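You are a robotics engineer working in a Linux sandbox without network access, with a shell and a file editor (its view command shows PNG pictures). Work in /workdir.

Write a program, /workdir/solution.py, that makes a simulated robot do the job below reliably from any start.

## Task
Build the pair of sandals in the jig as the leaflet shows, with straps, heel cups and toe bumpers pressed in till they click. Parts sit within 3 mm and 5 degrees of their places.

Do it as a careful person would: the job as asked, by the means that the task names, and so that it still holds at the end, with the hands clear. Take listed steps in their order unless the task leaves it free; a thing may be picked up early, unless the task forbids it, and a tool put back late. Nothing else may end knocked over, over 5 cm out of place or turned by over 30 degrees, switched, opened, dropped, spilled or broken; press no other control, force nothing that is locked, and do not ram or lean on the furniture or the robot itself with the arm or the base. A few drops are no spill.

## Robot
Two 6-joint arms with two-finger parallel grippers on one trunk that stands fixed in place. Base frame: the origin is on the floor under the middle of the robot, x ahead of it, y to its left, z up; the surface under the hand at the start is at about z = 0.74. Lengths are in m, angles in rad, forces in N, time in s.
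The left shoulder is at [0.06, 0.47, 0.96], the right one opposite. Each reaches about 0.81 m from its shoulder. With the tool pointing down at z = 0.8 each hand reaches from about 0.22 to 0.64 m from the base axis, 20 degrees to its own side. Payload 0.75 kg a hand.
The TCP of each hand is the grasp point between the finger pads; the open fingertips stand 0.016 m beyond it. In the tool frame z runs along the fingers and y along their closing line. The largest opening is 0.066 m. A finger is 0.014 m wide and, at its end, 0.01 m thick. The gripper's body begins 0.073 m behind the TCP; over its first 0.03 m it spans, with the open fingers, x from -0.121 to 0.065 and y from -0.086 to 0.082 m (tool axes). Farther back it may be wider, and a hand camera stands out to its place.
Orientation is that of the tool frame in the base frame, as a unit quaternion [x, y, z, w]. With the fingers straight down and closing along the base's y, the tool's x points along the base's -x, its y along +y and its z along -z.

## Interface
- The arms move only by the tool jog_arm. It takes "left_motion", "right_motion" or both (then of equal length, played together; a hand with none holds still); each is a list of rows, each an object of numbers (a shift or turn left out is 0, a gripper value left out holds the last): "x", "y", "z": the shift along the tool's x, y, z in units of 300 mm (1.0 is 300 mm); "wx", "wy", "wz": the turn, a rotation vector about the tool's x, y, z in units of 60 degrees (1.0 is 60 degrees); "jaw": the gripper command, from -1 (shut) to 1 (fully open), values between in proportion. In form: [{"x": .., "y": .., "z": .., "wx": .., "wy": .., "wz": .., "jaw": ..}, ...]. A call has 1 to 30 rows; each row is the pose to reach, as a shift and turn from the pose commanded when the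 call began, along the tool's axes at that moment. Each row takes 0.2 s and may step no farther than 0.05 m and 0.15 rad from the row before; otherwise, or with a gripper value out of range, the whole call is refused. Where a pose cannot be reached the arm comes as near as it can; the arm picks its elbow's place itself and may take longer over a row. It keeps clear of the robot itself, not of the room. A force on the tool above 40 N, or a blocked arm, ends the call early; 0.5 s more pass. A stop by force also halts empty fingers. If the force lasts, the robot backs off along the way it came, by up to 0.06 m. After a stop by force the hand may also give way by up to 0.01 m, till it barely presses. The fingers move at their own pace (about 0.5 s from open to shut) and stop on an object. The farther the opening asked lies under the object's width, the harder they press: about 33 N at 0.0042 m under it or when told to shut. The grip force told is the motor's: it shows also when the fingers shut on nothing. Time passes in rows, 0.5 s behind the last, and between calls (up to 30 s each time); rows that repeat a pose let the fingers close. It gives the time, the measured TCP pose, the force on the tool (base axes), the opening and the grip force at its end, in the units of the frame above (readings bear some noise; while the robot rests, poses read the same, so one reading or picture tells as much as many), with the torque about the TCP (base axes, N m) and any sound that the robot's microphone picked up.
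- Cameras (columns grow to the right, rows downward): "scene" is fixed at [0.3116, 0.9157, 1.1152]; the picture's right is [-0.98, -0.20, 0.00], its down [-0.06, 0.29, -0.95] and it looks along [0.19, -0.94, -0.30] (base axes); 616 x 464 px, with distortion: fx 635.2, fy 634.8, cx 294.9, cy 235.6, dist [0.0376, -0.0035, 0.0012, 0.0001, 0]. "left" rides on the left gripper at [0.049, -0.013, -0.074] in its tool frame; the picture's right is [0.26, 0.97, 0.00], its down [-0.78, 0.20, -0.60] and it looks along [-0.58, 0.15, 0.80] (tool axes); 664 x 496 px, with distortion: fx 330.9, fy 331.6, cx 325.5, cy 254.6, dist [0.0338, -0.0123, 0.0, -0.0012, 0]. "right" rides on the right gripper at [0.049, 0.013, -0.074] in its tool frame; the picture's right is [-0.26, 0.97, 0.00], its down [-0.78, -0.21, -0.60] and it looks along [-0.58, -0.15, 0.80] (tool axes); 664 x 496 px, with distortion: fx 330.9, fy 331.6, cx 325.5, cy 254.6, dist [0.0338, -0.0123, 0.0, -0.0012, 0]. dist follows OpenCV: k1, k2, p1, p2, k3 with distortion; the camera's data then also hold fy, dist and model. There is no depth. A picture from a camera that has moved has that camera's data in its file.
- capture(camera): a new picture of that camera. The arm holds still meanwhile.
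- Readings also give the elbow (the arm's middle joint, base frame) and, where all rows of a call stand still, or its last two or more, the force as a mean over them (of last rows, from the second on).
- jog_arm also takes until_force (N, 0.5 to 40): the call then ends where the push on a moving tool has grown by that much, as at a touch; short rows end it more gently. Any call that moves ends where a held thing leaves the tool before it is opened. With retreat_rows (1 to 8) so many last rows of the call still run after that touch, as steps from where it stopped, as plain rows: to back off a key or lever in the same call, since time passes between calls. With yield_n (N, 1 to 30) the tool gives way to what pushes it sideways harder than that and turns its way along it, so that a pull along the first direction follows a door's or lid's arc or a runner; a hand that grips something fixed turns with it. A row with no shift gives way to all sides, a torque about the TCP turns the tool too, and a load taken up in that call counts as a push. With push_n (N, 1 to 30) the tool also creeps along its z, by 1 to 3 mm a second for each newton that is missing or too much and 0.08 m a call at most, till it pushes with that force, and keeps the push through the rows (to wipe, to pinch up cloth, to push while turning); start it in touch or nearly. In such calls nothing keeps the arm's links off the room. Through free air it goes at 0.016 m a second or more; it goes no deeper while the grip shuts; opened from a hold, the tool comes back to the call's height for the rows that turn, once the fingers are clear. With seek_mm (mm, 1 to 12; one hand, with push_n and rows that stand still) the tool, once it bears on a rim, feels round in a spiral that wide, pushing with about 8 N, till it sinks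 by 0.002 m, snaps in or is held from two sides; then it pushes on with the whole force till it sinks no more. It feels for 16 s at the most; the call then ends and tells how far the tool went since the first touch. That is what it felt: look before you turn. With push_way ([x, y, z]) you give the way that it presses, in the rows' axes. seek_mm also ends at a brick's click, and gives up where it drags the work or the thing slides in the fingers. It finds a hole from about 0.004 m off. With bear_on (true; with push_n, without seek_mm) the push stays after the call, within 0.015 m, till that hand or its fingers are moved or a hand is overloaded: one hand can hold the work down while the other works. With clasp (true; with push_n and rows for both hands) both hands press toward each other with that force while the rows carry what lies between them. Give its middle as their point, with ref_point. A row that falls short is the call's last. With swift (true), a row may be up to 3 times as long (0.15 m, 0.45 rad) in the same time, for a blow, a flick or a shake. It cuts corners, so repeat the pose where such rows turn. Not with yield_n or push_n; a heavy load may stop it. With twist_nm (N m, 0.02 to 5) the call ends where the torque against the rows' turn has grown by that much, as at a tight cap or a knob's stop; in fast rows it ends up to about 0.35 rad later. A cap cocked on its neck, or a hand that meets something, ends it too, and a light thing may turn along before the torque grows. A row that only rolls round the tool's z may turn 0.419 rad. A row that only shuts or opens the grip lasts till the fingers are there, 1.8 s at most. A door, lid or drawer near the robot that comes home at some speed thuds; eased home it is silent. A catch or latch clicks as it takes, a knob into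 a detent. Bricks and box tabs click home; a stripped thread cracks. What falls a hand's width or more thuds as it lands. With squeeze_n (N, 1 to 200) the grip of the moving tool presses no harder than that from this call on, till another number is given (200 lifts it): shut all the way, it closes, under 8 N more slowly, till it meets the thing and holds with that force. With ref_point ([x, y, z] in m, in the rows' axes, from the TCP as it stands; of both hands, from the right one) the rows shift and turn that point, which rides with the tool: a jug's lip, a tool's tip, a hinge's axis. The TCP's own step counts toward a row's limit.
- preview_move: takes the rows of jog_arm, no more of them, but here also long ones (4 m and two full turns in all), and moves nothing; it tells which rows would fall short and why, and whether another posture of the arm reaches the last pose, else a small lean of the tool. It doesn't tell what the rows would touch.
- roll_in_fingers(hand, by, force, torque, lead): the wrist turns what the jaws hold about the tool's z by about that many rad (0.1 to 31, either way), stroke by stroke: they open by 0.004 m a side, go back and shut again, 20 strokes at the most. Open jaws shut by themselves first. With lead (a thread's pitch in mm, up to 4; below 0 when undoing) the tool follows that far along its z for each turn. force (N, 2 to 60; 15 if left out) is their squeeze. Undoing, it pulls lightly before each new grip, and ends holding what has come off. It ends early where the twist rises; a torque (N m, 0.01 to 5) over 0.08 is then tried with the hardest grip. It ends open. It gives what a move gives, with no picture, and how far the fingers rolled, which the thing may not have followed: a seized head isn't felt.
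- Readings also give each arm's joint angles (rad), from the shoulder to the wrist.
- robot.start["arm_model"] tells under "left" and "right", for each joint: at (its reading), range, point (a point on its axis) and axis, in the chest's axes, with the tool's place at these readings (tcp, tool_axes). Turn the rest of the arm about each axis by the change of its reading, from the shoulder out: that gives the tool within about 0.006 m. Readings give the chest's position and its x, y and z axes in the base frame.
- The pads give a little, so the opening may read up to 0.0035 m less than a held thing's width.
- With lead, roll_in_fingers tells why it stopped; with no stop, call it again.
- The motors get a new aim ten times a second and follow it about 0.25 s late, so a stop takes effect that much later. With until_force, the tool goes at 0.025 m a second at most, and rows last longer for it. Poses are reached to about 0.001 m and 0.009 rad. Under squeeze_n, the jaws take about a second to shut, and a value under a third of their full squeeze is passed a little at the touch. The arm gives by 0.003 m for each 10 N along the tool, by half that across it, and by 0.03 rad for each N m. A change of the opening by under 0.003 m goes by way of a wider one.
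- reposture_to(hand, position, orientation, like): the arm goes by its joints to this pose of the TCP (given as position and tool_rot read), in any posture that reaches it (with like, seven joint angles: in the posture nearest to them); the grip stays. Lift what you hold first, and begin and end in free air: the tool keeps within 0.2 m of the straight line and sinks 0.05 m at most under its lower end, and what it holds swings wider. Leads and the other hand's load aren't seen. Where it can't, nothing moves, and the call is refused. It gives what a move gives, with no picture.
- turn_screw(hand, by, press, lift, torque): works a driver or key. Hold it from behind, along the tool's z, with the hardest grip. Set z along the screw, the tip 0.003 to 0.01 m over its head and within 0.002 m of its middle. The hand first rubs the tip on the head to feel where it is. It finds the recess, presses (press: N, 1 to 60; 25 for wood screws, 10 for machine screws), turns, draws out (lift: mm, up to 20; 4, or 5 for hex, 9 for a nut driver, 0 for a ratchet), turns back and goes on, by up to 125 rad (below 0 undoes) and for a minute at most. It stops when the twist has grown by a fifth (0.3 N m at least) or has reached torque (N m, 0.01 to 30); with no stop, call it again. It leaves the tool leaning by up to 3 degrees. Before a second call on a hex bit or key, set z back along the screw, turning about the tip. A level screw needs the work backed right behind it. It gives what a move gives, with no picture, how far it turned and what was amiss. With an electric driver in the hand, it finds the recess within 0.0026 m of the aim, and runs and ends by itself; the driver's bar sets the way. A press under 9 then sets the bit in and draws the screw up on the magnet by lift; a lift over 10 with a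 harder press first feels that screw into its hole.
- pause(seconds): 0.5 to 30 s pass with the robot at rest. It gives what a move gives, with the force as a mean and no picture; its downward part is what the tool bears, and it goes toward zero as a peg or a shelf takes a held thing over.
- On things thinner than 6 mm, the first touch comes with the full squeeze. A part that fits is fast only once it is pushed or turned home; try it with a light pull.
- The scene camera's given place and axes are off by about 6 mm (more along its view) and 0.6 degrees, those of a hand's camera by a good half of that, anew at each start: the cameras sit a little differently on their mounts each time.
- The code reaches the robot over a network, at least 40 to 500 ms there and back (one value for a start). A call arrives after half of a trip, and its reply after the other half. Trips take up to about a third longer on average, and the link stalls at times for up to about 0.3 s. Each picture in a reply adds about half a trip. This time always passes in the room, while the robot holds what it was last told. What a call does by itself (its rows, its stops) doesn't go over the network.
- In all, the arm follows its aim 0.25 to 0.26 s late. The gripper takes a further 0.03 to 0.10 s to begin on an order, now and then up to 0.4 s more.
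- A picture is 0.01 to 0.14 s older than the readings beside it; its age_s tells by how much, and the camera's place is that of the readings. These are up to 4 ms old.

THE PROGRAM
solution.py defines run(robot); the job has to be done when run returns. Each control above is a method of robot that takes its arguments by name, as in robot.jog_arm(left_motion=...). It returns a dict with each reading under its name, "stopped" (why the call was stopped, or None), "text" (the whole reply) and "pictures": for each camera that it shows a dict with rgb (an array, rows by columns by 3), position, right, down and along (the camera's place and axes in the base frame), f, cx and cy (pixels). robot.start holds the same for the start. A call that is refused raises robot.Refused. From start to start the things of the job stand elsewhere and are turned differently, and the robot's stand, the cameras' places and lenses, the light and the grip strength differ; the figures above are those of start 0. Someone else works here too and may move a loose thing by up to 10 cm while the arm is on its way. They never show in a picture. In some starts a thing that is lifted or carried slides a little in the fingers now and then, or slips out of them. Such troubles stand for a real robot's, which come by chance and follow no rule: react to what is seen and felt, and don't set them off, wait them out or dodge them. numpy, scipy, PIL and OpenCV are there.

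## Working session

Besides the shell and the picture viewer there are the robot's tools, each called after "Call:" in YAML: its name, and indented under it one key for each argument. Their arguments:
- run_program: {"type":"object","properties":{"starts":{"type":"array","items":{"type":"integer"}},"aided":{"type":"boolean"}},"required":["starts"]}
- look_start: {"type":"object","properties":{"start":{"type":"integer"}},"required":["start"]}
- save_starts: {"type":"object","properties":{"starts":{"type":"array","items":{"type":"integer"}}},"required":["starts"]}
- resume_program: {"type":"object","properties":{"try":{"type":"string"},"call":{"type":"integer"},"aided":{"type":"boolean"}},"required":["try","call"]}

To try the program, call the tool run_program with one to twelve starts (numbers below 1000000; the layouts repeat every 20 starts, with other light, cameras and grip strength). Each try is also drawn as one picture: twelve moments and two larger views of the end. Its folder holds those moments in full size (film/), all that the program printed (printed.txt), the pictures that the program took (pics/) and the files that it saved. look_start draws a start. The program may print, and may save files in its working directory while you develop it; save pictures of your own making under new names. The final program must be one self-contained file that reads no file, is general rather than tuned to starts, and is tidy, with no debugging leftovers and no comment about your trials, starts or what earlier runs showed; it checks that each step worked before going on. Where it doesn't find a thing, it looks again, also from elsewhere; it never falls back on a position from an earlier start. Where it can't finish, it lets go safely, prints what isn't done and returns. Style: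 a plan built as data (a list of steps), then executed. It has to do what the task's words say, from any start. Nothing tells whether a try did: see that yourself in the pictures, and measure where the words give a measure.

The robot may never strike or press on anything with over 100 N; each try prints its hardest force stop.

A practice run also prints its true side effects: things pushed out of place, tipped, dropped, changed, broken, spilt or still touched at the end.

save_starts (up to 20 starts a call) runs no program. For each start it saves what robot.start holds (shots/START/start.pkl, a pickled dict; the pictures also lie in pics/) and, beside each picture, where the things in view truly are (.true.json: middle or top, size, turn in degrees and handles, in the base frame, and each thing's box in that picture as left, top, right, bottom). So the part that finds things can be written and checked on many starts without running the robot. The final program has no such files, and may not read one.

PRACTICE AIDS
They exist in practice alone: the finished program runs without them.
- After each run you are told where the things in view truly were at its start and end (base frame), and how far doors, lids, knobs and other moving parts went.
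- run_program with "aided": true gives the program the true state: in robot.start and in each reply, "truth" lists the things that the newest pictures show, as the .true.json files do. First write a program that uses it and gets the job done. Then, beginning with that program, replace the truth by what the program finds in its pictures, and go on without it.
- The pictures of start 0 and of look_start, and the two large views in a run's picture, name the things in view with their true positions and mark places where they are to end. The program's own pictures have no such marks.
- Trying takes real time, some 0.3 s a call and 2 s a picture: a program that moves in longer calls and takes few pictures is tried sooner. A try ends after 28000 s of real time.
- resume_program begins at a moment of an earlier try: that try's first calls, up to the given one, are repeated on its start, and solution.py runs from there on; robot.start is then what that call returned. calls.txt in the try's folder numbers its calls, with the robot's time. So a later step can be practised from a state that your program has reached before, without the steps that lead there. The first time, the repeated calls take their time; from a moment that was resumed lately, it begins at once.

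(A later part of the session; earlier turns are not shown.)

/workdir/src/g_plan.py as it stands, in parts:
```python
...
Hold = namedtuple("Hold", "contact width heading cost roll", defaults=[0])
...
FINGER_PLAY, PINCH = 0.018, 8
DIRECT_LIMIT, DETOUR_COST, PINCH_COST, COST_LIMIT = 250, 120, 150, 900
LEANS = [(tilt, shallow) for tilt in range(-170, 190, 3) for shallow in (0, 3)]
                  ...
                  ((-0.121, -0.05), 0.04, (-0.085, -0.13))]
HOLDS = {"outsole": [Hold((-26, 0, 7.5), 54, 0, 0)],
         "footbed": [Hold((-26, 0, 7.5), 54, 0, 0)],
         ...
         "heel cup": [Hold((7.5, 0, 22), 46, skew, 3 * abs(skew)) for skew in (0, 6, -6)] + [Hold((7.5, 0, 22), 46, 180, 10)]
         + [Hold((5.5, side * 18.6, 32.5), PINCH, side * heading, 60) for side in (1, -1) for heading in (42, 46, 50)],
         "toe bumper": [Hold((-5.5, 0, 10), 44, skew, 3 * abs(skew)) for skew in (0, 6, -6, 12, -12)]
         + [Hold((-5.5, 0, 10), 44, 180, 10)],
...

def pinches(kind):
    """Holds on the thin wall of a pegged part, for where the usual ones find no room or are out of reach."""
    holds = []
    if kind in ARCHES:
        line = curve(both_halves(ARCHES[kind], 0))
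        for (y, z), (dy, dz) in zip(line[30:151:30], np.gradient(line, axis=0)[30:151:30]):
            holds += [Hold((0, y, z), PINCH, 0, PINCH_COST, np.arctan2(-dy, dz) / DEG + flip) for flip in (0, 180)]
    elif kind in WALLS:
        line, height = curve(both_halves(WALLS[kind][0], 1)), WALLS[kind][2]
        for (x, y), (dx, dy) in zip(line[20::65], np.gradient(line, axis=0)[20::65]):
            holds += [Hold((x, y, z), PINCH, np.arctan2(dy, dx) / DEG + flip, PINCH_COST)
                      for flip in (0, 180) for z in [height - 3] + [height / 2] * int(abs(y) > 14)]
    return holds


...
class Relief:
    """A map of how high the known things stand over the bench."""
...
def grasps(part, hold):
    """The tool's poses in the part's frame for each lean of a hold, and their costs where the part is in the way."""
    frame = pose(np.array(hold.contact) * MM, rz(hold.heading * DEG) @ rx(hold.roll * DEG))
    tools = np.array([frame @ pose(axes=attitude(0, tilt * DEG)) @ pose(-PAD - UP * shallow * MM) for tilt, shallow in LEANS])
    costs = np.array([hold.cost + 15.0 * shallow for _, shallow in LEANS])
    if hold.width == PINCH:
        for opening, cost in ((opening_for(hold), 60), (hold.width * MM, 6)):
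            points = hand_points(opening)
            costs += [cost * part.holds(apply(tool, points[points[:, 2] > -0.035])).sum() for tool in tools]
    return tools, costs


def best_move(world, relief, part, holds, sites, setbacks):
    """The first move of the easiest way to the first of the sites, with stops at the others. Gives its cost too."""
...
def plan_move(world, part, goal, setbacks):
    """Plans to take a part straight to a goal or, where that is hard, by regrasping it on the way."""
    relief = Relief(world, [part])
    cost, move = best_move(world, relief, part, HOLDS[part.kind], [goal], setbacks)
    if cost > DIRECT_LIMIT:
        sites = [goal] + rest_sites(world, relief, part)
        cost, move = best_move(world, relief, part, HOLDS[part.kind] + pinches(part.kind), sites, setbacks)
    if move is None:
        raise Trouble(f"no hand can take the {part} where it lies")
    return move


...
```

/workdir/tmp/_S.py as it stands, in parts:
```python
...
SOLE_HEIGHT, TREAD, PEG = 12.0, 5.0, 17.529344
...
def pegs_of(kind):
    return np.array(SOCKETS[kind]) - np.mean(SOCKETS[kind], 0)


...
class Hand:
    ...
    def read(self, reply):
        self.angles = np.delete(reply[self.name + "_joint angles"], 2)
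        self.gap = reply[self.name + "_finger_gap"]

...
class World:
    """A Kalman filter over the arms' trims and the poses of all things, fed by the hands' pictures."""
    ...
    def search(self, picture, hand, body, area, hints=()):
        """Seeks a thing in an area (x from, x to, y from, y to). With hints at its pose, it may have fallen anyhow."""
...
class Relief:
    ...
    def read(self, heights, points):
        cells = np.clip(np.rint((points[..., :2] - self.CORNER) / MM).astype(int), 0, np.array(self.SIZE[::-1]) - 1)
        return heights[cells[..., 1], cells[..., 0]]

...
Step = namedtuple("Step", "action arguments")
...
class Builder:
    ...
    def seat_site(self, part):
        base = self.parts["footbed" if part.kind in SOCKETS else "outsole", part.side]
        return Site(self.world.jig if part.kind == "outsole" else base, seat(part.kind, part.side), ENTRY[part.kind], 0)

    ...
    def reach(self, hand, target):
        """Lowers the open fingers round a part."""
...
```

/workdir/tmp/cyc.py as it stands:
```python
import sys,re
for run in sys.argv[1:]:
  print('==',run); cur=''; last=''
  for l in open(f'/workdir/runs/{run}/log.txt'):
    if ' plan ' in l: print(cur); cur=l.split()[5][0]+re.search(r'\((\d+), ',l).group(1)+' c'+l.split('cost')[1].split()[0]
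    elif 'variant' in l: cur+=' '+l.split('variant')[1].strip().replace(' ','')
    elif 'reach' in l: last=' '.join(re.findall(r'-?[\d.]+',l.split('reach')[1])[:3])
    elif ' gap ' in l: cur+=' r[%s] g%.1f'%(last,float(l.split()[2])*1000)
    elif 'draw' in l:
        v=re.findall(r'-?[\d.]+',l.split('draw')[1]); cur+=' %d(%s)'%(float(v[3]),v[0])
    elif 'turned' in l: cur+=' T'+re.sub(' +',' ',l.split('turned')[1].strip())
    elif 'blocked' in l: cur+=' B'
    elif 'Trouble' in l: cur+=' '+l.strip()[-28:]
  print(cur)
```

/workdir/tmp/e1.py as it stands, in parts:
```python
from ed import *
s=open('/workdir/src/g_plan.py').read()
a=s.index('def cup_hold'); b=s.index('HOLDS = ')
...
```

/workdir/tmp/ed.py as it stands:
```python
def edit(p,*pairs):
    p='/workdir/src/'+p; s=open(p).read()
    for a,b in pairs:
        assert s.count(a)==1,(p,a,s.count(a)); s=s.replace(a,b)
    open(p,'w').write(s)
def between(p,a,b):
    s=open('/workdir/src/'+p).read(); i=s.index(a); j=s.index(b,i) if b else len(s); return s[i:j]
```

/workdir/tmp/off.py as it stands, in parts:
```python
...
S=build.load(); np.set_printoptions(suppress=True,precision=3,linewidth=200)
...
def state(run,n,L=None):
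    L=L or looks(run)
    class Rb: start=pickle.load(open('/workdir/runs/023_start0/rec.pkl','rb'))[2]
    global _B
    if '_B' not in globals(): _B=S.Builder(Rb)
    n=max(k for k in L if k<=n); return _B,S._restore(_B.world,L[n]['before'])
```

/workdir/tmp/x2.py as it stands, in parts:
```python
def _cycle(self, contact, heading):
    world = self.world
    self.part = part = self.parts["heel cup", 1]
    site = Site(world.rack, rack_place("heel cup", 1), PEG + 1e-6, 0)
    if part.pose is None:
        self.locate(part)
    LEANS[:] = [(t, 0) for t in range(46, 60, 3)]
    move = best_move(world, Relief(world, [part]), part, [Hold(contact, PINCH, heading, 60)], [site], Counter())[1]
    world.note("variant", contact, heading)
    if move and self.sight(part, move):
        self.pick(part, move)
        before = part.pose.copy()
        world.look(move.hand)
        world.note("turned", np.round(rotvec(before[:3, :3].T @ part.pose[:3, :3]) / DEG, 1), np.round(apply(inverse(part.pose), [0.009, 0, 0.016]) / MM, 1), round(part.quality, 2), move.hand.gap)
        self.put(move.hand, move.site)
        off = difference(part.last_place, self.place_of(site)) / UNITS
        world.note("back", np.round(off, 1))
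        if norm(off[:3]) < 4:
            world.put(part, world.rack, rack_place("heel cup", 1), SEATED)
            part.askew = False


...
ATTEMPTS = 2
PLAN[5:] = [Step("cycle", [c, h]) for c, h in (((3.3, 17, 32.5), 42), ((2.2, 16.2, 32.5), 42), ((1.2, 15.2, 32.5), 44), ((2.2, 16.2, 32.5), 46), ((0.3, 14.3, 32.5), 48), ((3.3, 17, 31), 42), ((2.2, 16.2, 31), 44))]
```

```bash
cd /workdir/tmp; python - <<'E'
import re
s=open('x2.py').read()
s=s.replace('range(46, 60, 3)','range(52, 60, 3)')
s=s[:s.index('PLAN[5:]')]+'PLAN[5:] = [Step("cycle", [c, h]) for c, h in (((5.5, 18.6, 28.5), 42), ((5.5, 18.6, 28.5), 46), ((4.4, 17.8, 30), 44), ((6.5, 19.1, 27), 44), ((5.5, 18.6, 26), 48), ((7.5, 19.5, 25), 46))]\n'
open('x2.py','w').write(s)
E
cd ..; python mk.py exp tmp/x2.py
```

```text
1984 lines
```

Call:
run_program:
  starts: [35,33,28,26]
  aided: true

```text
start 35: the program ran to its end; ended at 337 s after 167 calls; force stops 0; side effects: none; picture: runs/026_start35/film.png
truly, at the start (base frame, m): left outsole middle [0.481, 0.135, 0.746], turned -7.0 degrees; left footbed middle [0.501, 0.25, 0.746], turned 0.0 degrees; heel cushion middle [0.349, 0.36, 0.75], turned -21.0 degrees; ball cushion middle [0.429, 0.375, 0.75], turned 10.0 degrees; shank middle [0.566, 0.378, 0.747], turned 30.0 degrees; right outsole middle [0.492, -0.249, 0.746], turned 6.0 degrees; right footbed middle [0.501, -0.368, 0.746], turned 1.0 degrees; heel cushion middle [0.361, -0.403, 0.75], turned 30.0 degrees; ball cushion middle [0.444, -0.471, 0.75], turned -4.0 degrees; shank middle [0.531, -0.442, 0.747], turned -29.0 degrees; heel cup middle [0.64, -0.007, 0.77], turned 0.0 degrees; toe bumper middle [0.64, 0.076, 0.762], turned 0.0 degrees; instep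 strap middle [0.64, 0.159, 0.777], turned 0.0 degrees; middle strap middle [0.64, 0.242, 0.772], turned 0.0 degrees; toe strap middle [0.64, 0.325, 0.768], turned 0.0 degrees; heel cup middle [0.64, -0.093, 0.77], turned 0.0 degrees
truly, at the end (base frame, m): left outsole middle [0.481, 0.135, 0.746], turned -7.0 degrees; left footbed middle [0.501, 0.25, 0.746], turned 0.0 degrees; heel cushion middle [0.349, 0.36, 0.75], turned -21.0 degrees; ball cushion middle [0.429, 0.375, 0.75], turned 10.0 degrees; shank middle [0.566, 0.378, 0.747], turned 30.0 degrees; right outsole middle [0.492, -0.249, 0.746], turned 6.0 degrees; right footbed middle [0.501, -0.368, 0.746], turned 1.0 degrees; heel cushion middle [0.361, -0.403, 0.75], turned 30.0 degrees; ball cushion middle [0.444, -0.471, 0.75], turned -4.0 degrees; shank middle [0.531, -0.442, 0.747], turned -29.0 degrees; heel cup middle [0.64, -0.007, 0.77], turned -1.0 degrees; toe bumper middle [0.64, 0.076, 0.762], turned 0.0 degrees; instep strap middle [0.64, 0.159, 0.777], turned 0.0 degrees; middle strap middle [0.64, 0.242, 0.772], turned 0.0 degrees; toe strap middle [0.64, 0.325, 0.768], turned 0.0 degrees; heel cup middle [0.64, -0.093, 0.77], turned 0.0 degrees
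Trouble: the right hand did not get to the left heel cup. Trouble: the right hand did not get to the left heel cup. Not done: left outsole, right outsole, left footbed, right f
calls 167 pics 45 real 288 cpu 41

start 33: the program ran to its end; ended at 300 s after 164 calls; force stops 0; side effects: none; picture: runs/026_start33/film.png
truly, at the start (base frame, m): left outsole middle [0.494, 0.12, 0.746], turned 0.0 degrees; left footbed middle [0.479, 0.258, 0.746], turned -8.0 degrees; heel cushion middle [0.47, 0.383, 0.75], turned 24.0 degrees; ball cushion middle [0.402, 0.384, 0.75], turned -11.0 degrees; shank middle [0.505, 0.329, 0.747], turned 2.0 degrees; right outsole middle [0.491, -0.242, 0.746], turned 8.0 degrees; right footbed middle [0.454, -0.353, 0.746], turned 5.0 degrees; heel cushion middle [0.347, -0.449, 0.75], turned -14.0 degrees; ball cushion middle [0.431, -0.457, 0.75], turned 10.0 degrees; shank middle [0.581, -0.428, 0.747], turned 11.0 degrees; heel cup middle [0.64, -0.007, 0.77], turned 0.0 degrees; toe bumper middle [0.64, 0.076, 0.762], turned 0.0 degrees; instep strap middle [0.64, 0.159, 0.777], turned 0.0 degrees; middle strap middle [0.64, 0.242, 0.772], turned 0.0 degrees; toe strap middle [0.64, 0.325, 0.768], turned 0.0 degrees; heel cup middle [0.64, -0.093, 0.77], turned 0.0 degrees
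truly, at the end (base frame, m): left outsole middle [0.494, 0.12, 0.746], turned 0.0 degrees; left footbed middle [0.479, 0.258, 0.746], turned -8.0 degrees; heel cushion middle [0.47, 0.383, 0.75], turned 24.0 degrees; ball cushion middle [0.402, 0.384, 0.75], turned -11.0 degrees; shank middle [0.505, 0.329, 0.747], turned 2.0 degrees; right outsole middle [0.491, -0.242, 0.746], turned 8.0 degrees; right footbed middle [0.454, -0.353, 0.746], turned 5.0 degrees; heel cushion middle [0.347, -0.449, 0.75], turned -14.0 degrees; ball cushion middle [0.431, -0.457, 0.75], turned 10.0 degrees; shank middle [0.581, -0.428, 0.747], turned 11.0 degrees; heel cup middle [0.64, -0.007, 0.77], turned 1.0 degrees; toe bumper middle [0.64, 0.076, 0.762], turned 0.0 degrees; instep strap middle [0.64, 0.159, 0.777], turned 0.0 degrees; middle strap middle [0.64, 0.242, 0.772], turned 0.0 degrees; toe strap middle [0.64, 0.325, 0.768], turned 0.0 degrees; heel cup middle [0.64, -0.093, 0.77], turned 0.0 degrees
Both sandals are built.
calls 164 pics 46 real 262 cpu 36

start 28: the program ran to its end; ended at 305 s after 159 calls; force stops 0; side effects: none; picture: runs/026_start28/film.png
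truly, at the start (base frame, m): left outsole middle [0.478, 0.139, 0.746], turned 5.0 degrees; left footbed middle [0.453, 0.261, 0.746], turned -9.0 degrees; heel cushion middle [0.342, 0.339, 0.75], turned -11.0 degrees; ball cushion middle [0.443, 0.379, 0.75], turned 19.0 degrees; shank middle [0.531, 0.371, 0.747], turned -14.0 degrees; right outsole middle [0.442, -0.24, 0.746], turned 10.0 degrees; right footbed middle [0.437, -0.37, 0.746], turned -2.0 degrees; heel cushion middle [0.469, -0.489, 0.75], turned 3.0 degrees; ball cushion middle [0.412, -0.483, 0.75], turned -3.0 degrees; shank middle [0.592, -0.449, 0.747], turned -16.0 degrees; heel cup middle [0.64, -0.007, 0.77], turned 0.0 degrees; toe bumper middle [0.64, 0.076, 0.762], turned 0.0 degrees; instep strap middle [0.64, 0.159, 0.777], turned 0.0 degrees; middle strap middle [0.64, 0.242, 0.772], turned 0.0 degrees; toe strap middle [0.64, 0.325, 0.768], turned 0.0 degrees; heel cup middle [0.64, -0.093, 0.77], turned 0.0 degrees
truly, at the end (base frame, m): left outsole middle [0.478, 0.139, 0.746], turned 5.0 degrees; left footbed middle [0.453, 0.261, 0.746], turned -9.0 degrees; heel cushion middle [0.342, 0.339, 0.75], turned -11.0 degrees; ball cushion middle [0.443, 0.379, 0.75], turned 19.0 degrees; shank middle [0.531, 0.371, 0.747], turned -14.0 degrees; right outsole middle [0.442, -0.24, 0.746], turned 10.0 degrees; right footbed middle [0.437, -0.37, 0.746], turned -2.0 degrees; heel cushion middle [0.469, -0.489, 0.75], turned 3.0 degrees; ball cushion middle [0.412, -0.483, 0.75], turned -3.0 degrees; shank middle [0.592, -0.449, 0.747], turned -16.0 degrees; heel cup middle [0.64, -0.007, 0.77], turned 2.0 degrees; toe bumper middle [0.64, 0.076, 0.762], turned 0.0 degrees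; instep strap middle [0.64, 0.159, 0.777], turned 0.0 degrees; middle strap middle [0.64, 0.242, 0.772], turned 0.0 degrees; toe strap middle [0.64, 0.325, 0.768], turned 0.0 degrees; heel cup middle [0.64, -0.093, 0.77], turned 0.0 degrees
Both sandals are built.
calls 159 pics 49 real 271 cpu 35

start 26: the program ran to its end; ended at 263 s after 150 calls; force stops 0; side effects: none; picture: runs/026_start26/film.png
truly, at the start (base frame, m): left outsole middle [0.429, 0.13, 0.746], turned -1.0 degrees; left footbed middle [0.458, 0.257, 0.746], turned -10.0 degrees; heel cushion middle [0.354, 0.383, 0.75], turned -20.0 degrees; ball cushion middle [0.424, 0.341, 0.75], turned -4.0 degrees; shank middle [0.483, 0.336, 0.747], turned -10.0 degrees; right outsole middle [0.458, -0.247, 0.746], turned 6.0 degrees; right footbed middle [0.459, -0.367, 0.746], turned 1.0 degrees; heel cushion middle [0.378, -0.457, 0.75], turned 15.0 degrees; ball cushion middle [0.441, -0.483, 0.75], turned -20.0 degrees; shank middle [0.463, -0.435, 0.747], turned -7.0 degrees; heel cup middle [0.64, -0.007, 0.77], turned 0.0 degrees; toe bumper middle [0.64, 0.076, 0.762], turned 0.0 degrees; instep strap middle [0.64, 0.159, 0.777], turned 0.0 degrees; middle strap middle [0.64, 0.242, 0.772], turned 0.0 degrees; toe strap middle [0.64, 0.325, 0.768], turned 0.0 degrees; heel cup middle [0.64, -0.093, 0.77], turned 0.0 degrees
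truly, at the end (base frame, m): left outsole middle [0.429, 0.13, 0.746], turned -1.0 degrees; left footbed middle [0.458, 0.257, 0.746], turned -10.0 degrees; heel cushion middle [0.354, 0.383, 0.75], turned -20.0 degrees; ball cushion middle [0.424, 0.341, 0.75], turned -4.0 degrees; shank middle [0.483, 0.336, 0.747], turned -10.0 degrees; right outsole middle [0.458, -0.247, 0.746], turned 6.0 degrees; right footbed middle [0.459, -0.367, 0.746], turned 1.0 degrees; heel cushion middle [0.378, -0.457, 0.75], turned 15.0 degrees; ball cushion middle [0.441, -0.483, 0.75], turned -20.0 degrees; shank middle [0.463, -0.435, 0.747], turned -7.0 degrees; heel cup middle [0.64, -0.007, 0.77], turned -1.0 degrees; toe bumper middle [0.64, 0.076, 0.762], turned 0.0 degrees; instep strap middle [0.64, 0.159, 0.777], turned 0.0 degrees; middle strap middle [0.64, 0.242, 0.772], turned 0.0 degrees; toe strap middle [0.64, 0.325, 0.768], turned 0.0 degrees; heel cup middle [0.64, -0.093, 0.77], turned 0.0 degrees
Both sandals are built.
calls 150 pics 44 real 246 cpu 32
```

```bash
cd /workdir; python tmp/cyc.py 026_start35 026_start33 026_start28 026_start26
```

```text
== 026_start35

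r52 c273 (5.5,18.6,28.5)42 r[0.3 0.5 2.1] g7.0 9(1.5) 11(1.5) 17(1.5) 22(1.5) T[ 1.5 -1.8 3.3] [ 5.2 17.6 29.9] 0.76 0.0058
r52 c151 (5.5,18.6,28.5)46 r[0.8 0.4 2.2] g7.0 0(1.5) 8(3.0) 10(3.0) 14(3.0) 16(3.0) 46(4.5) T[-1.8 4.4 12.1] [ 6.8 18.8 26.7] 0.61 0.006
r52 c154 (4.4,17.8,30)44 r[0.2 0.3 -0.8] g6.7 0(1.5) 7(3.0) 11(3.0) 14(3.0) 32(3.0) T[ 0.9 -1.1 6.2] [ 6.1 18.4 24.1] 0.61 0.0066
r55 c421 (6.5,19.1,27)44 r[-0.4 0.3 0.3] g9.5 0(1.5) 3(3.0) 3(3.0) 8(4.5) 9(4.5) 32(6.0) T[ 0.8 -0.3 -0.3] [ 7.3 18.8 19.7] 0.55 0.0079
r52 c383 (5.5,18.6,26)48 r[-0.8 0.1 -0.8] g8.3 4(1.5) 8(1.5) 14(1.5) 24(1.5) T[-0.5 -0. 0.1] [ 4.9 17.7 19.5] 0.61 0.0083
r52 c533 (7.5,19.5,25)46 ot get to the left heel cup.
r52 c541 (7.5,19.5,25)46 ot get to the left heel cup.
== 026_start33

r52 c303 (5.5,18.6,28.5)42 r[-0.3 1.3 0.2] g6.5 1(1.5) 27(3.0) T[-1.5 2.9 2.5] [ 8. 19.6 23.6] 0.61 0.0064
r52 c151 (5.5,18.6,28.5)46 r[1.8 -0.8 0.5] g7.3 2(1.5) 2(1.5) 3(3.0) 12(4.5) 17(4.5) 42(4.5) T[ 0.6 -0.8 7.2] [ 6.6 18.6 23.4] 0.59 0.0064
r52 c154 (4.4,17.8,30)44 r[0.5 -1. 1.8] g6.5 1(1.5) 6(3.0) 8(3.0) 27(3.0) T[ 0.4 -0.6 4. ] [ 4.4 17. 26.4] 0.54 0.006
r52 c426 (6.5,19.1,27)44 r[1.1 0.8 -1.2] g7.0 3(1.5) 8(1.5) 13(1.5) 27(1.5) T[ 1.3 -0.4 3.6] [ 8.7 20.2 20.9] 0.57 0.0063
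r52 c381 (5.5,18.6,26)48 r[-1. -0.2 0.8] g7.7 1(1.5) 3(3.0) 10(3.0) 13(3.0) 28(3.0) T[ 1.2 -0.9 4. ] [ 6.1 18.1 21.9] 0.67 0.0071
r52 c535 (7.5,19.5,25)46 r[-0.3 1.1 1.9] g7.2 2(1.5) 6(3.0) 11(3.0) 28(3.0) T[ 0.5 -0.5 0.4] [ 7.7 20. 20. ] 0.61 0.0071
== 026_start28

r52 c276 (5.5,18.6,28.5)42 r[0.4 -0.3 0.6] g7.1 5(1.5) 14(1.5) 26(1.5) T[ 0.7 -1.3 0.3] [ 6.1 18.4 22.3] 0.69 0.007
r52 c166 (5.5,18.6,28.5)46 r[0. 0.3 -0.1] g8.1 1(1.5) 8(3.0) 24(3.0) T[-0.5 0.3 0. ] [ 6.3 19. 20.2] 0.7 0.0078
r52 c153 (4.4,17.8,30)44 r[-0.7 -0.5 -0.5] g7.3 2(1.5) 10(3.0) 23(3.0) T[-1.6 0.3 0.3] [ 4. 16.7 23.9] 0.72 0.0072
r55 c420 (6.5,19.1,27)44 r[0.2 -0.9 0.5] g8.1 0(1.5) 2(3.0) 8(3.0) 23(3.0) T[-0.2 0.1 -1.6] [ 7.2 19.4 21.1] 0.76 0.0077
r55 c422 (5.5,18.6,26)48 r[0.7 0.1 1.] g8.5 2(1.5) 6(1.5) 12(1.5) 21(1.5) T[-0.3 0.1 -0.1] [ 5.4 18.4 20.3] 0.66 0.0084
r55 c616 (7.5,19.5,25)46 r[-1.5 1.9 0.7] g7.7 1(1.5) 8(3.0) 16(3.0) 29(3.0) T[ 1. -1. 0.1] [ 8.4 21. 18.9] 0.6 0.0076
== 026_start26

r55 c593 (5.5,18.6,28.5)42 r[-0.4 0.1 -1.6] g8.2 0(1.5) 1(3.0) 17(4.5) 36(4.5) T[-0.9 1.1 -1.3] [ 7.4 19.5 22.1] 0.57 0.0075
r55 c419 (5.5,18.6,28.5)46 r[-0.8 0.1 -0.8] g8.3 2(1.5) 6(3.0) 15(3.0) 19(3.0) 36(3.0) T[-1.9 4.3 12.8] [ 7.6 19.1 26.5] 0.64 0.0058
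r55 c287 (4.4,17.8,30)44 r[0.3 0.5 0.3] g6.9 0(1.5) 7(3.0) 11(3.0) 23(3.0) T[ 0.6 -0.4 2.7] [ 6.3 18.6 23.6] 0.63 0.0069
r58 c441 (6.5,19.1,27)44 r[-0.3 0.8 -0.5] g8.8 1(1.5) 4(3.0) 16(3.0) 33(3.0) T[ 0.9 -0.7 -0.1] [ 8.2 20.1 20.7] 0.54 0.0076
r58 c531 (5.5,18.6,26)48 r[1. -0.8 0.9] g9.0 0(1.5) 1(3.0) 4(4.5) 9(4.5) 20(4.5) 39(4.5) T[ 1.8 -1.4 0.1] [ 6.8 19.7 18.9] 0.57 0.0083
r58 c742 (7.5,19.5,25)46 r[2. -0.8 0.9] g8.9 -1(1.5) 0(3.0) 6(4.5) 13(4.5) 32(4.5) T[ 0.4 -0.4 -0.2] [ 8.6 20.5 19.2] 0.54 0.0084
```

```bash
cd /workdir/tmp; grep -h " plan " ../runs/026_start26/log.txt | cut -c1-120; python - <<'E'
from ed import edit
edit('g_plan.py',
('''         + [Hold((5.5, side * 18.6, 32.5), PINCH, side * heading, 60) for side in (1, -1) for heading in (42, 46, 50)],
''','''         + [Hold((x, side * y, z), PINCH, side * heading, cost) for side in (1, -1) for x, y, z, heading, cost in WING_PINCHES],
'''),
('''HOLDS = {"outsole"''','''WING_PINCHES = [(5.5, 18.6, 28.5, 44, 40), (5.5, 18.6, 28.5, 47, 45), (4.4, 17.8, 30, 44, 80), (2.2, 16.2, 32.5, 45, 130)]
HOLDS = {"outsole"'''),
('''def pinches(kind):
    """Holds on the thin wall of a pegged part, for where the usual ones find no room or are out of reach."""
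''','''def spare_holds(kind):
    """More holds on a pegged part, for where the usual ones find no room or are out of reach."""
'''),
('''                      for flip in (0, 180) for z in [height - 3] + [height / 2] * int(abs(y) > 14)]
''','''                      for flip in (0, 180) for z in [height - 3] + [height / 2] * int(abs(y) > 14)]
        holds += [Hold((x, y, (height - PEG) / 2), height + PEG, 0, SPARE_COST, roll) for x, y in pegs_of(kind) for roll in (90, -90)]
'''),
("HOLDS[part.kind] + pinches(part.kind)","HOLDS[part.kind] + spare_holds(part.kind)"),
("points[points[:, 2] > -0.035]","points[(points[:, 2] > -0.035) & (points[:, 0] < 0.011)]"))
s=open('../src/g_plan.py').read().replace('PINCH_COST','SPARE_COST'); open('../src/g_plan.py','w').write(s)
E
cat > t28.py <<'E'
from off import *
import glob,time
S.World.note=lambda s,*a:print('  ',*a)
B,T=state('024_start35',316); W=B.world; part=T['left heel cup']
t=time.time(); m=S.plan_move(W,part,B.seat_site(part),S.Counter()); print(time.time()-t)
for d in sorted(glob.glob('/workdir/runs/024_start*')+glob.glob('/workdir/runs/020_start*')):
    run=d.split('/')[-1]; n=int(re.search(r'\[(\d+)\] == STEP fit heel cup 1',open(d+'/log.txt').read()).group(1))
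    B,T=state(run,n); W=B.world; part=T['left heel cup']; print(run,end='')
    S.best_move(W,S.Relief(W,[part]),part,S.HOLDS[part.kind],[B.seat_site(part)],S.Counter())
E
python t28.py
```

```text
[13] plan left heel cup right [ 6. 19. 28.  8. 42.  0.] (55, 0) cost 593 start 70 end 89 site 0 1
[37] plan left heel cup right [ 6. 19. 28.  8. 46.  0.] (55, 0) cost 419 start 40 end 79 site 0 1
[64] plan left heel cup right [ 4. 18. 30.  8. 44.  0.] (55, 0) cost 287 start 27 end 25 site 0 1
[84] plan left heel cup right [ 6. 19. 27.  8. 44.  0.] (58, 0) cost 441 start 30 end 33 site 0 1
[105] plan left heel cup right [ 6. 19. 26.  8. 48.  0.] (58, 0) cost 531 start 33 end 59 site 0 1
[127] plan left heel cup right [ 8. 20. 25.  8. 46.  0.] (58, 0) cost 742 start 48 end 87 site 0 1
   plan left heel cup right [  3.  18.   8.  51.   0. -90.] (64, 0) cost 512 start 6 end 36 site 61 98
66.50475883483887
020_start0   plan left heel cup right [ 4. 18. 30.  8. 44.  0.] (52, 3) cost 208 start 36 end 23 site 0 1
020_start1   plan left heel cup right [ 6. 19. 28.  8. 44.  0.] (52, 0) cost 153 start 66 end 22 site 0 1
020_start11   plan left heel cup right [ 6. 19. 28.  8. 44.  0.] (52, 3) cost 199 start 67 end 22 site 0 1
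020_start16   plan left heel cup right [ 2. 16. 32.  8. 45.  0.] (52, 3) cost 254 start 26 end 23 site 0 1
020_start17   plan left heel cup right [ 4. 18. 30.  8. 44.  0.] (52, 0) cost 155 start 28 end 22 site 0 1
020_start18   plan left heel cup right [ 2. 16. 32.  8. 45.  0.] (52, 3) cost 340 start 111 end 23 site 0 1
020_start19   plan left heel cup right [ 4. 18. 30.  8. 44.  0.] (52, 3) cost 237 start 65 end 22 site 0 1
020_start2   plan left heel cup right [ 6. 19. 28.  8. 44.  0.] (52, 0) cost 110 start 22 end 22 site 0 1
020_start3   plan left heel cup right [ 2. 16. 32.  8. 45.  0.] (52, 3) cost 255 start 26 end 22 site 0 1
020_start5   plan left heel cup right [ 6. 19. 28.  8. 44.  0.] (52, 0) cost 116 start 29 end 22 site 0 1
020_start6   plan left heel cup right [ 6. 19. 28.  8. 44.  0.] (55, 0) cost 155 start 66 end 24 site 0 1
020_start8   plan left heel cup right [ 6. 19. 28.  8. 44.  0.] (52, 0) cost 131 start 44 end 22 site 0 1
024_start20   plan left heel cup right [ 6. 19. 28.  8. 44.  0.] (52, 3) cost 173 start 41 end 22 site 0 1
024_start21   plan left heel cup right [ 6. 19. 28.  8. 44.  0.] (52, 0) cost 141 start 54 end 22 site 0 1
024_start23   plan left heel cup right [ 4. 18. 30.  8. 44.  0.] (55, 0) cost 218 start 32 end 81 site 0 1
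024_start24   plan left heel cup right [ 4. 18. 30.  8. 44.  0.] (52, 0) cost 156 start 28 end 22 site 0 1
024_start26   plan left heel cup right [ 6. 19. 28.  8. 44.  0.] (55, 0) cost 157 start 60 end 32 site 0 1
024_start27   plan left heel cup right [ 2. 16. 32.  8. 45.  0.] (52, 3) cost 254 start 26 end 22 site 0 1
024_start28   plan left heel cup right [ 6. 19. 28.  8. 44.  0.] (52, 0) cost 117 start 30 end 22 site 0 1
024_start29   plan left heel cup right [ 6. 19. 28.  8. 44.  0.] (52, 0) cost 118 start 31 end 22 site 0 1
024_start30   plan left heel cup right [ 2. 16. 32.  8. 45.  0.] (52, 3) cost 323 start 95 end 22 site 0 1
024_start32   plan left heel cup right [ 6. 19. 28.  8. 44.  0.] (52, 3) cost 188 start 55 end 22 site 0 1
024_start33   plan left heel cup right [ 6. 19. 28.  8. 44.  0.] (52, 0) cost 111 start 24 end 22 site 0 1
024_start35   plan left heel cup right [ 6. 19. 28.  8. 44.  0.] (52, 0) cost 110 start 23 end 22 site 0 1
```

```bash
cd /workdir && ls && wc -l src/*.py && cat mk.py && ls runs | tail -5
```

```text
build.py
dev.py
explore_lib.py
kin.py
mk.py
mkexp.py
params.json
params.py
pics
runs
shots
solution.py
src
start0
tmp
   88 src/a_head.py
  137 src/b_shapes.py
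  138 src/c_models.py
  181 src/d_picture.py
  288 src/e_arm.py
  320 src/f_world.py
  202 src/g_plan.py
  485 src/h_job.py
 1839 total
import sys,build,pickle,base64,zlib,re
src=build.source()
if sys.argv[1:]==['final']: src=''.join(l for l in src.splitlines(True) if 'world.note(' not in l and not l.rstrip().endswith('# note'))
else:
    inject,resume='[]','None'
    if sys.argv[1:2]==['resume']:
        run,n=sys.argv[2],int(sys.argv[3]); f=open(f'/workdir/runs/{run}/looks.pkl','rb')
        while True:
            d=pickle.load(f)
            if d['n']>=n: break
        steps=[int(m.group(1)) for m in re.finditer(r'^\[(\d+)\] == STEP',open(f'/workdir/runs/{run}/log.txt').read(),re.M)]
        first=sum(k<d['n'] for k in steps)-1
        resume=repr(base64.b64encode(zlib.compress(pickle.dumps((first,d['before'])))).decode())
        print('resume at call',d['n']-1,'step',first); inject=(sys.argv[4:] or ['[]'])[0]
    elif sys.argv[1:2]==['exp']: pass
    elif sys.argv[1:]: inject=sys.argv[1]
    src='import os\nfor _k in("OMP_NUM_THREADS","OPENBLAS_NUM_THREADS"): os.environ[_k]="1"\n'+src+open('/workdir/dev.py').read().replace('@INJECT@',inject).replace('@RESUME@',resume)
if sys.argv[1:2]==['exp']: src+=open(sys.argv[2]).read()
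open('/workdir/solution.py','w').write(src); compile(src,'solution.py','exec'); print(len(src.splitlines()),'lines')
025_start35
026_start26
026_start28
026_start33
026_start35
```

```bash
cd /workdir && cat src/g_plan.py
```

```text
# ---------------------------------------------------------------- choosing a grasp

Hold = namedtuple("Hold", "contact width heading cost roll", defaults=[0])
Site = namedtuple("Site", "base pose entry cost")
Move = namedtuple("Move", "hand hold symmetry tool site")
FINGER_PLAY, PINCH = 0.018, 8
DIRECT_LIMIT, DETOUR_COST, SPARE_COST, COST_LIMIT = 250, 120, 150, 900
LEANS = [(tilt, shallow) for tilt in range(-170, 190, 3) for shallow in (0, 3)]
PAD = np.array([3.0, 0, 12]) * MM
GRIPPER_BLOCKS = [((-0.03, 0.035), 0.088, (-0.073, -0.103)), ((0.04, 0.065), 0.028, (-0.073, -0.095)),
                  ((-0.121, -0.05), 0.04, (-0.085, -0.13))]
WING_PINCHES = [(5.5, 18.6, 28.5, 44, 40), (5.5, 18.6, 28.5, 47, 45), (4.4, 17.8, 30, 44, 80), (2.2, 16.2, 32.5, 45, 130)]
HOLDS = {"outsole": [Hold((-26, 0, 7.5), 54, 0, 0)],
         "footbed": [Hold((-26, 0, 7.5), 54, 0, 0)],
         "shank": [Hold((0, 0, 12), 10, 0, 0), Hold((0, 0, 12), 48, 90, 25), Hold((0, 0, 12), 48, -90, 25)],
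         "heel cushion": [Hold((0, 0, 14), 22, 0, 0)],
         "ball cushion": [Hold((0, 0, 14), 22, 0, 0), Hold((0, 0, 14), 32, 90, 25), Hold((0, 0, 14), 32, -90, 25)],
         "heel cup": [Hold((7.5, 0, 22), 46, skew, 3 * abs(skew)) for skew in (0, 6, -6)] + [Hold((7.5, 0, 22), 46, 180, 10)]
         + [Hold((x, side * y, z), PINCH, side * heading, cost) for side in (1, -1) for x, y, z, heading, cost in WING_PINCHES],
         "toe bumper": [Hold((-5.5, 0, 10), 44, skew, 3 * abs(skew)) for skew in (0, 6, -6, 12, -12)]
         + [Hold((-5.5, 0, 10), 44, 180, 10)],
         "instep strap": [Hold((0, 0, 14), 48, 0, 0)],
         "middle strap": [Hold((0, 0, 10), 60, 0, 0)],
         "toe strap": [Hold((0, 0, 9), 60, 0, 0)]}


def spare_holds(kind):
    """More holds on a pegged part, for where the usual ones find no room or are out of reach."""
    holds = []
    if kind in ARCHES:
        line = curve(both_halves(ARCHES[kind], 0))
        for (y, z), (dy, dz) in zip(line[30:151:30], np.gradient(line, axis=0)[30:151:30]):
            holds += [Hold((0, y, z), PINCH, 0, SPARE_COST, np.arctan2(-dy, dz) / DEG + flip) for flip in (0, 180)]
    elif kind in WALLS:
        line, height = curve(both_halves(WALLS[kind][0], 1)), WALLS[kind][2]
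        for (x, y), (dx, dy) in zip(line[20::65], np.gradient(line, axis=0)[20::65]):
            holds += [Hold((x, y, z), PINCH, np.arctan2(dy, dx) / DEG + flip, SPARE_COST)
                      for flip in (0, 180) for z in [height - 3] + [height / 2] * int(abs(y) > 14)]
        holds += [Hold((x, y, (height - PEG) / 2), height + PEG, 0, SPARE_COST, roll) for x, y in pegs_of(kind) for roll in (90, -90)]
    return holds


def symmetries(part):
    """The turns that leave a part looking the same."""
    step = 15 if part.kind == "heel cushion" else 180 if part.kind in INSERTS or part.kind in ARCHES else 360
    flips = [np.eye(4)] + [pose(UP * part.box[1, 2], rx(np.pi))] * (part.kind in INSERTS)
    return np.array([flip @ pose(axes=rz(turn * DEG)) for flip in flips for turn in range(0, 360, step)])


def opening_for(hold):
    return min(OPEN, hold.width * MM + FINGER_PLAY)


def hand_points(opening):
    """Points on the fingers and on the front of the gripper's body, in the tool frame."""
    grid = np.meshgrid(np.linspace(0, 0.065, 17), np.linspace(0, 1, 6), np.linspace(0, 1, 4), (1, -1))
    back, across, out, side = (values.ravel() for values in grid)
    fingers = np.c_[-0.003 - 0.36 * back + across * (0.012 + 0.55 * back),
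                    side * (opening / 2 + out * (0.005 + 0.42 * back)), 0.016 - back]
    blocks = [np.stack(np.meshgrid(np.linspace(*xs, 6), np.arange(-y, y + MM, 0.008), zs), -1).reshape(-1, 3)
              for xs, y, zs in GRIPPER_BLOCKS]
    return np.vstack([fingers, *blocks])


class Relief:
    """A map of how high the known things stand over the bench."""
    CORNER, SIZE = np.array([0.15, -0.75]), (1400, 750)

    def __init__(self, world, but=()):
        patches = []
        for body in world.known():
            if body not in but and not isinstance(body.parent, Hand):
                for rims in body.rims:
                    rims = apply(world.place(body), rims)
                    cells = np.int32(np.rint((rims[..., :2] - self.CORNER) / MM))
                    level = abs(cells[0] - cells[1]).max() < 3
                    patches.append((rims[..., 2].max(), cells[1] if level else cv2.convexHull(np.vstack(cells))))
        leaflet = np.zeros(self.SIZE[1])
        if world.rack.pose is not None:
            foot = max([world.rack.pose[0, 3] + 0.055] + [apply(world.place(body), body.points)[:, 0].max() for body in but])
            leaflet = 1.4 * np.maximum(self.CORNER[0] + np.arange(self.SIZE[1]) * MM - foot, 0)
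        self.maps = {0: np.tile(np.float32(TABLE + leaflet), (self.SIZE[0], 1))}
        for top, outline in sorted(patches, key=lambda patch: patch[0]):
            cv2.fillPoly(self.maps[0], [outline], top)

    def read(self, heights, points):
        cells = np.clip(np.rint((points[..., :2] - self.CORNER) / MM).astype(int), 0, np.array(self.SIZE[::-1]) - 1)
        return heights[cells[..., 1], cells[..., 0]]

    def under(self, points, margin=0):
        """The greatest height within a margin (mm) of each point; with a margin below 0, the least."""
        if margin not in self.maps:
            self.maps[margin] = (cv2.dilate if margin > 0 else cv2.erode)(self.maps[0], np.ones((2 * abs(margin) + 1,) * 2))
        return self.read(self.maps[margin], points)

    def ground(self, points):
        """The heights of the broad surfaces, on which a thing may lie."""
        return self.read(cv2.morphologyEx(self.maps[0], cv2.MORPH_OPEN, np.ones((25, 25))), points)

    def room(self, points, margin=0):
        """The least height of a set of points, or of each of many sets, over the things."""
        return np.min(points[..., 2] - self.under(points, margin), -1)

    def crowding(self, points):
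        """A cost that grows as the points come near to things."""
        nearness = sum(cost * (self.room(points, margin) < 0) for margin, cost in ((0, 300), (2, 30), (4, 5)))
        return nearness + COST_LIMIT * (self.room(points, -3) < -0.003)


def tool_costs(hand, relief, tools, opening, reserve):
    """How awkward each of many tool poses is: leaning, turned, at the edge of the arm's range or near to things."""
    tilt, roll = np.arctan2(-tools[:, 2, 0], -tools[:, 2, 2]) / DEG, np.arcsin(np.clip(tools[:, 2, 1], -1, 1)) / DEG
    heading = np.arctan2(-tools[:, 0, 1], tools[:, 1, 1])
    costs = 0.5 * abs(tilt - 10) + 15 * (tilt < 5) + 1.5 * abs(roll) + 12 * (1 - np.cos(heading + 0.3 * hand.side))
    costs[(abs(tilt) > 68) | (abs(roll) > 40)] = np.inf
    fair = np.flatnonzero(np.isfinite(costs))
    if len(fair):
        costs[fair] += 3000 * hand.strain(tools[fair], reserve) + 400 * hand.strain(tools[fair], 0.035)
    costs[costs > COST_LIMIT / 2] = np.inf
    fair, points = np.flatnonzero(np.isfinite(costs)), hand_points(opening)
    for first in range(0, len(fair), 100):
        chosen = fair[first:first + 100]
        costs[chosen] += relief.crowding(points @ tools[chosen, :3, :3].transpose(0, 2, 1) + tools[chosen, None, :3, 3])
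    return costs


def rest_sites(world, relief, part):
    """Where a part may be put down on its way: in its slot of the rack, or any way round on a free spot of the bench."""
    faces = [(face, 40) for face in TOPPLED.get(part.kind, [])]
    if part.kind not in ARCHES:
        faces.append((UPRIGHT, 100 if part.kind in WALLS else 0))
    sites = [Site(world.rack, rack_place(part.kind, part.side), PEG, 0)] if part.kind in SOCKETS else []
    spots = sorted(itertools.product(np.arange(0.3, 0.57, 0.02), np.arange(0, 0.45, 0.02)),
                   key=lambda spot: np.hypot(spot[0] - 0.44, spot[1] - 0.24))
    margin = 15 if part.radius > 0.05 else 40
    for side, (face, cost), turn in itertools.product((1, -1), faces, range(0, 360, 30)):
        places = (part.resting([x, world.midline + side * y, TABLE], rz(turn * DEG) @ face) for x, y in spots)
        free = (place for place in places if relief.room(apply(place, part.points[::4]), margin) > -0.002)
        sites += [Site(None, place, 0, cost) for place in itertools.islice(free, 1)]
    return sites


def grasps(part, hold):
    """The tool's poses in the part's frame for each lean of a hold, and their costs where the part is in the way."""
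    frame = pose(np.array(hold.contact) * MM, rz(hold.heading * DEG) @ rx(hold.roll * DEG))
    tools = np.array([frame @ pose(axes=attitude(0, tilt * DEG)) @ pose(-PAD - UP * shallow * MM) for tilt, shallow in LEANS])
    costs = np.array([hold.cost + 15.0 * shallow for _, shallow in LEANS])
    if hold.width == PINCH:
        for opening, cost in ((opening_for(hold), 60), (hold.width * MM, 6)):
            points = hand_points(opening)
            costs += [cost * part.holds(apply(tool, points[(points[:, 2] > -0.035) & (points[:, 0] < 0.011)])).sum() for tool in tools]
    return tools, costs


def best_move(world, relief, part, holds, sites, setbacks):
    """The first move of the easiest way to the first of the sites, with stops at the others. Gives its cost too."""
    turns, tools = symmetries(part), {hold: grasps(part, hold) for hold in holds}
    ways = list(itertools.product(world.hands.values(), holds))
    own = np.hstack([tools[hold][1] + 25 * (hand.side != part.side) + 30 * setbacks[part, hand, hold] for hand, hold in ways])

    def costs_at(place, reserve):
        """For each turn of the part and each grasp, what it costs to have the hand there."""
        return np.hstack([tool_costs(hand, relief, (place @ turns[:, None] @ tools[hold][0]).reshape(-1, 4, 4),
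                                     opening_for(hold), reserve).reshape(len(turns), -1) for hand, hold in ways])

    def costs_of(site):
        return costs_at(shifted(world.place(site.base) @ site.pose, UP * 0.002), 0.06 if site.entry == PEG else 0.03)

    start, ends = costs_at(world.place(part), 0.012), np.array([costs_of(site).min(0) for site in sites])
    onward = np.r_[0, np.full(len(sites) - 1, np.inf)]
    for _ in range(2):
        onward = np.min(ends + own + np.min(ends + onward[:, None], 0), 1) + [DETOUR_COST + site.cost for site in sites]
        onward[0] = 0
    totals = start.min(0) + own + ends + onward[:, None]
    site, grasp = np.unravel_index(np.argmin(totals), totals.shape)
    if max(start[:, grasp].min(), ends[site, grasp], totals[site, grasp] / 2) > COST_LIMIT:
        return np.inf, None
    hand, hold = ways[grasp // len(LEANS)]
    before, after = turns[np.argmin(start[:, grasp])], turns[np.argmin(costs_of(sites[site])[:, grasp])]
    world.note("plan", str(part), hand.name, np.round(np.r_[hold.contact, hold.width, hold.heading, hold.roll]), LEANS[grasp % len(LEANS)], "cost", round(totals[site, grasp]), "start", round(start[:, grasp].min()), "end", round(ends[site, grasp]), "site", site, len(sites))
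    return totals[site, grasp], Move(hand, hold, before @ inverse(after), after @ tools[hold][0][grasp % len(LEANS)], sites[site])


def plan_move(world, part, goal, setbacks):
    """Plans to take a part straight to a goal or, where that is hard, by regrasping it on the way."""
    relief = Relief(world, [part])
    cost, move = best_move(world, relief, part, HOLDS[part.kind], [goal], setbacks)
    if cost > DIRECT_LIMIT:
        sites = [goal] + rest_sites(world, relief, part)
        cost, move = best_move(world, relief, part, HOLDS[part.kind] + spare_holds(part.kind), sites, setbacks)
    if move is None:
        raise Trouble(f"no hand can take the {part} where it lies")
    return move


def aim(hand, spot, point, heading, tilt, reserve):
    """The tool pose that has a point of the tool on a spot, as near to a heading and a tilt (degrees) as the arm allows."""
    options = np.array(list(itertools.product(range(-90, 91, 5), range(-10, 62, 2))))
    tools = np.array([pose(spot, attitude(*option * DEG)) for option in options]) @ pose(-point)
    return tools[np.argmin(3000 * hand.strain(tools, reserve) + abs(options - [heading, tilt]) @ [0.6, 0.5])]
```

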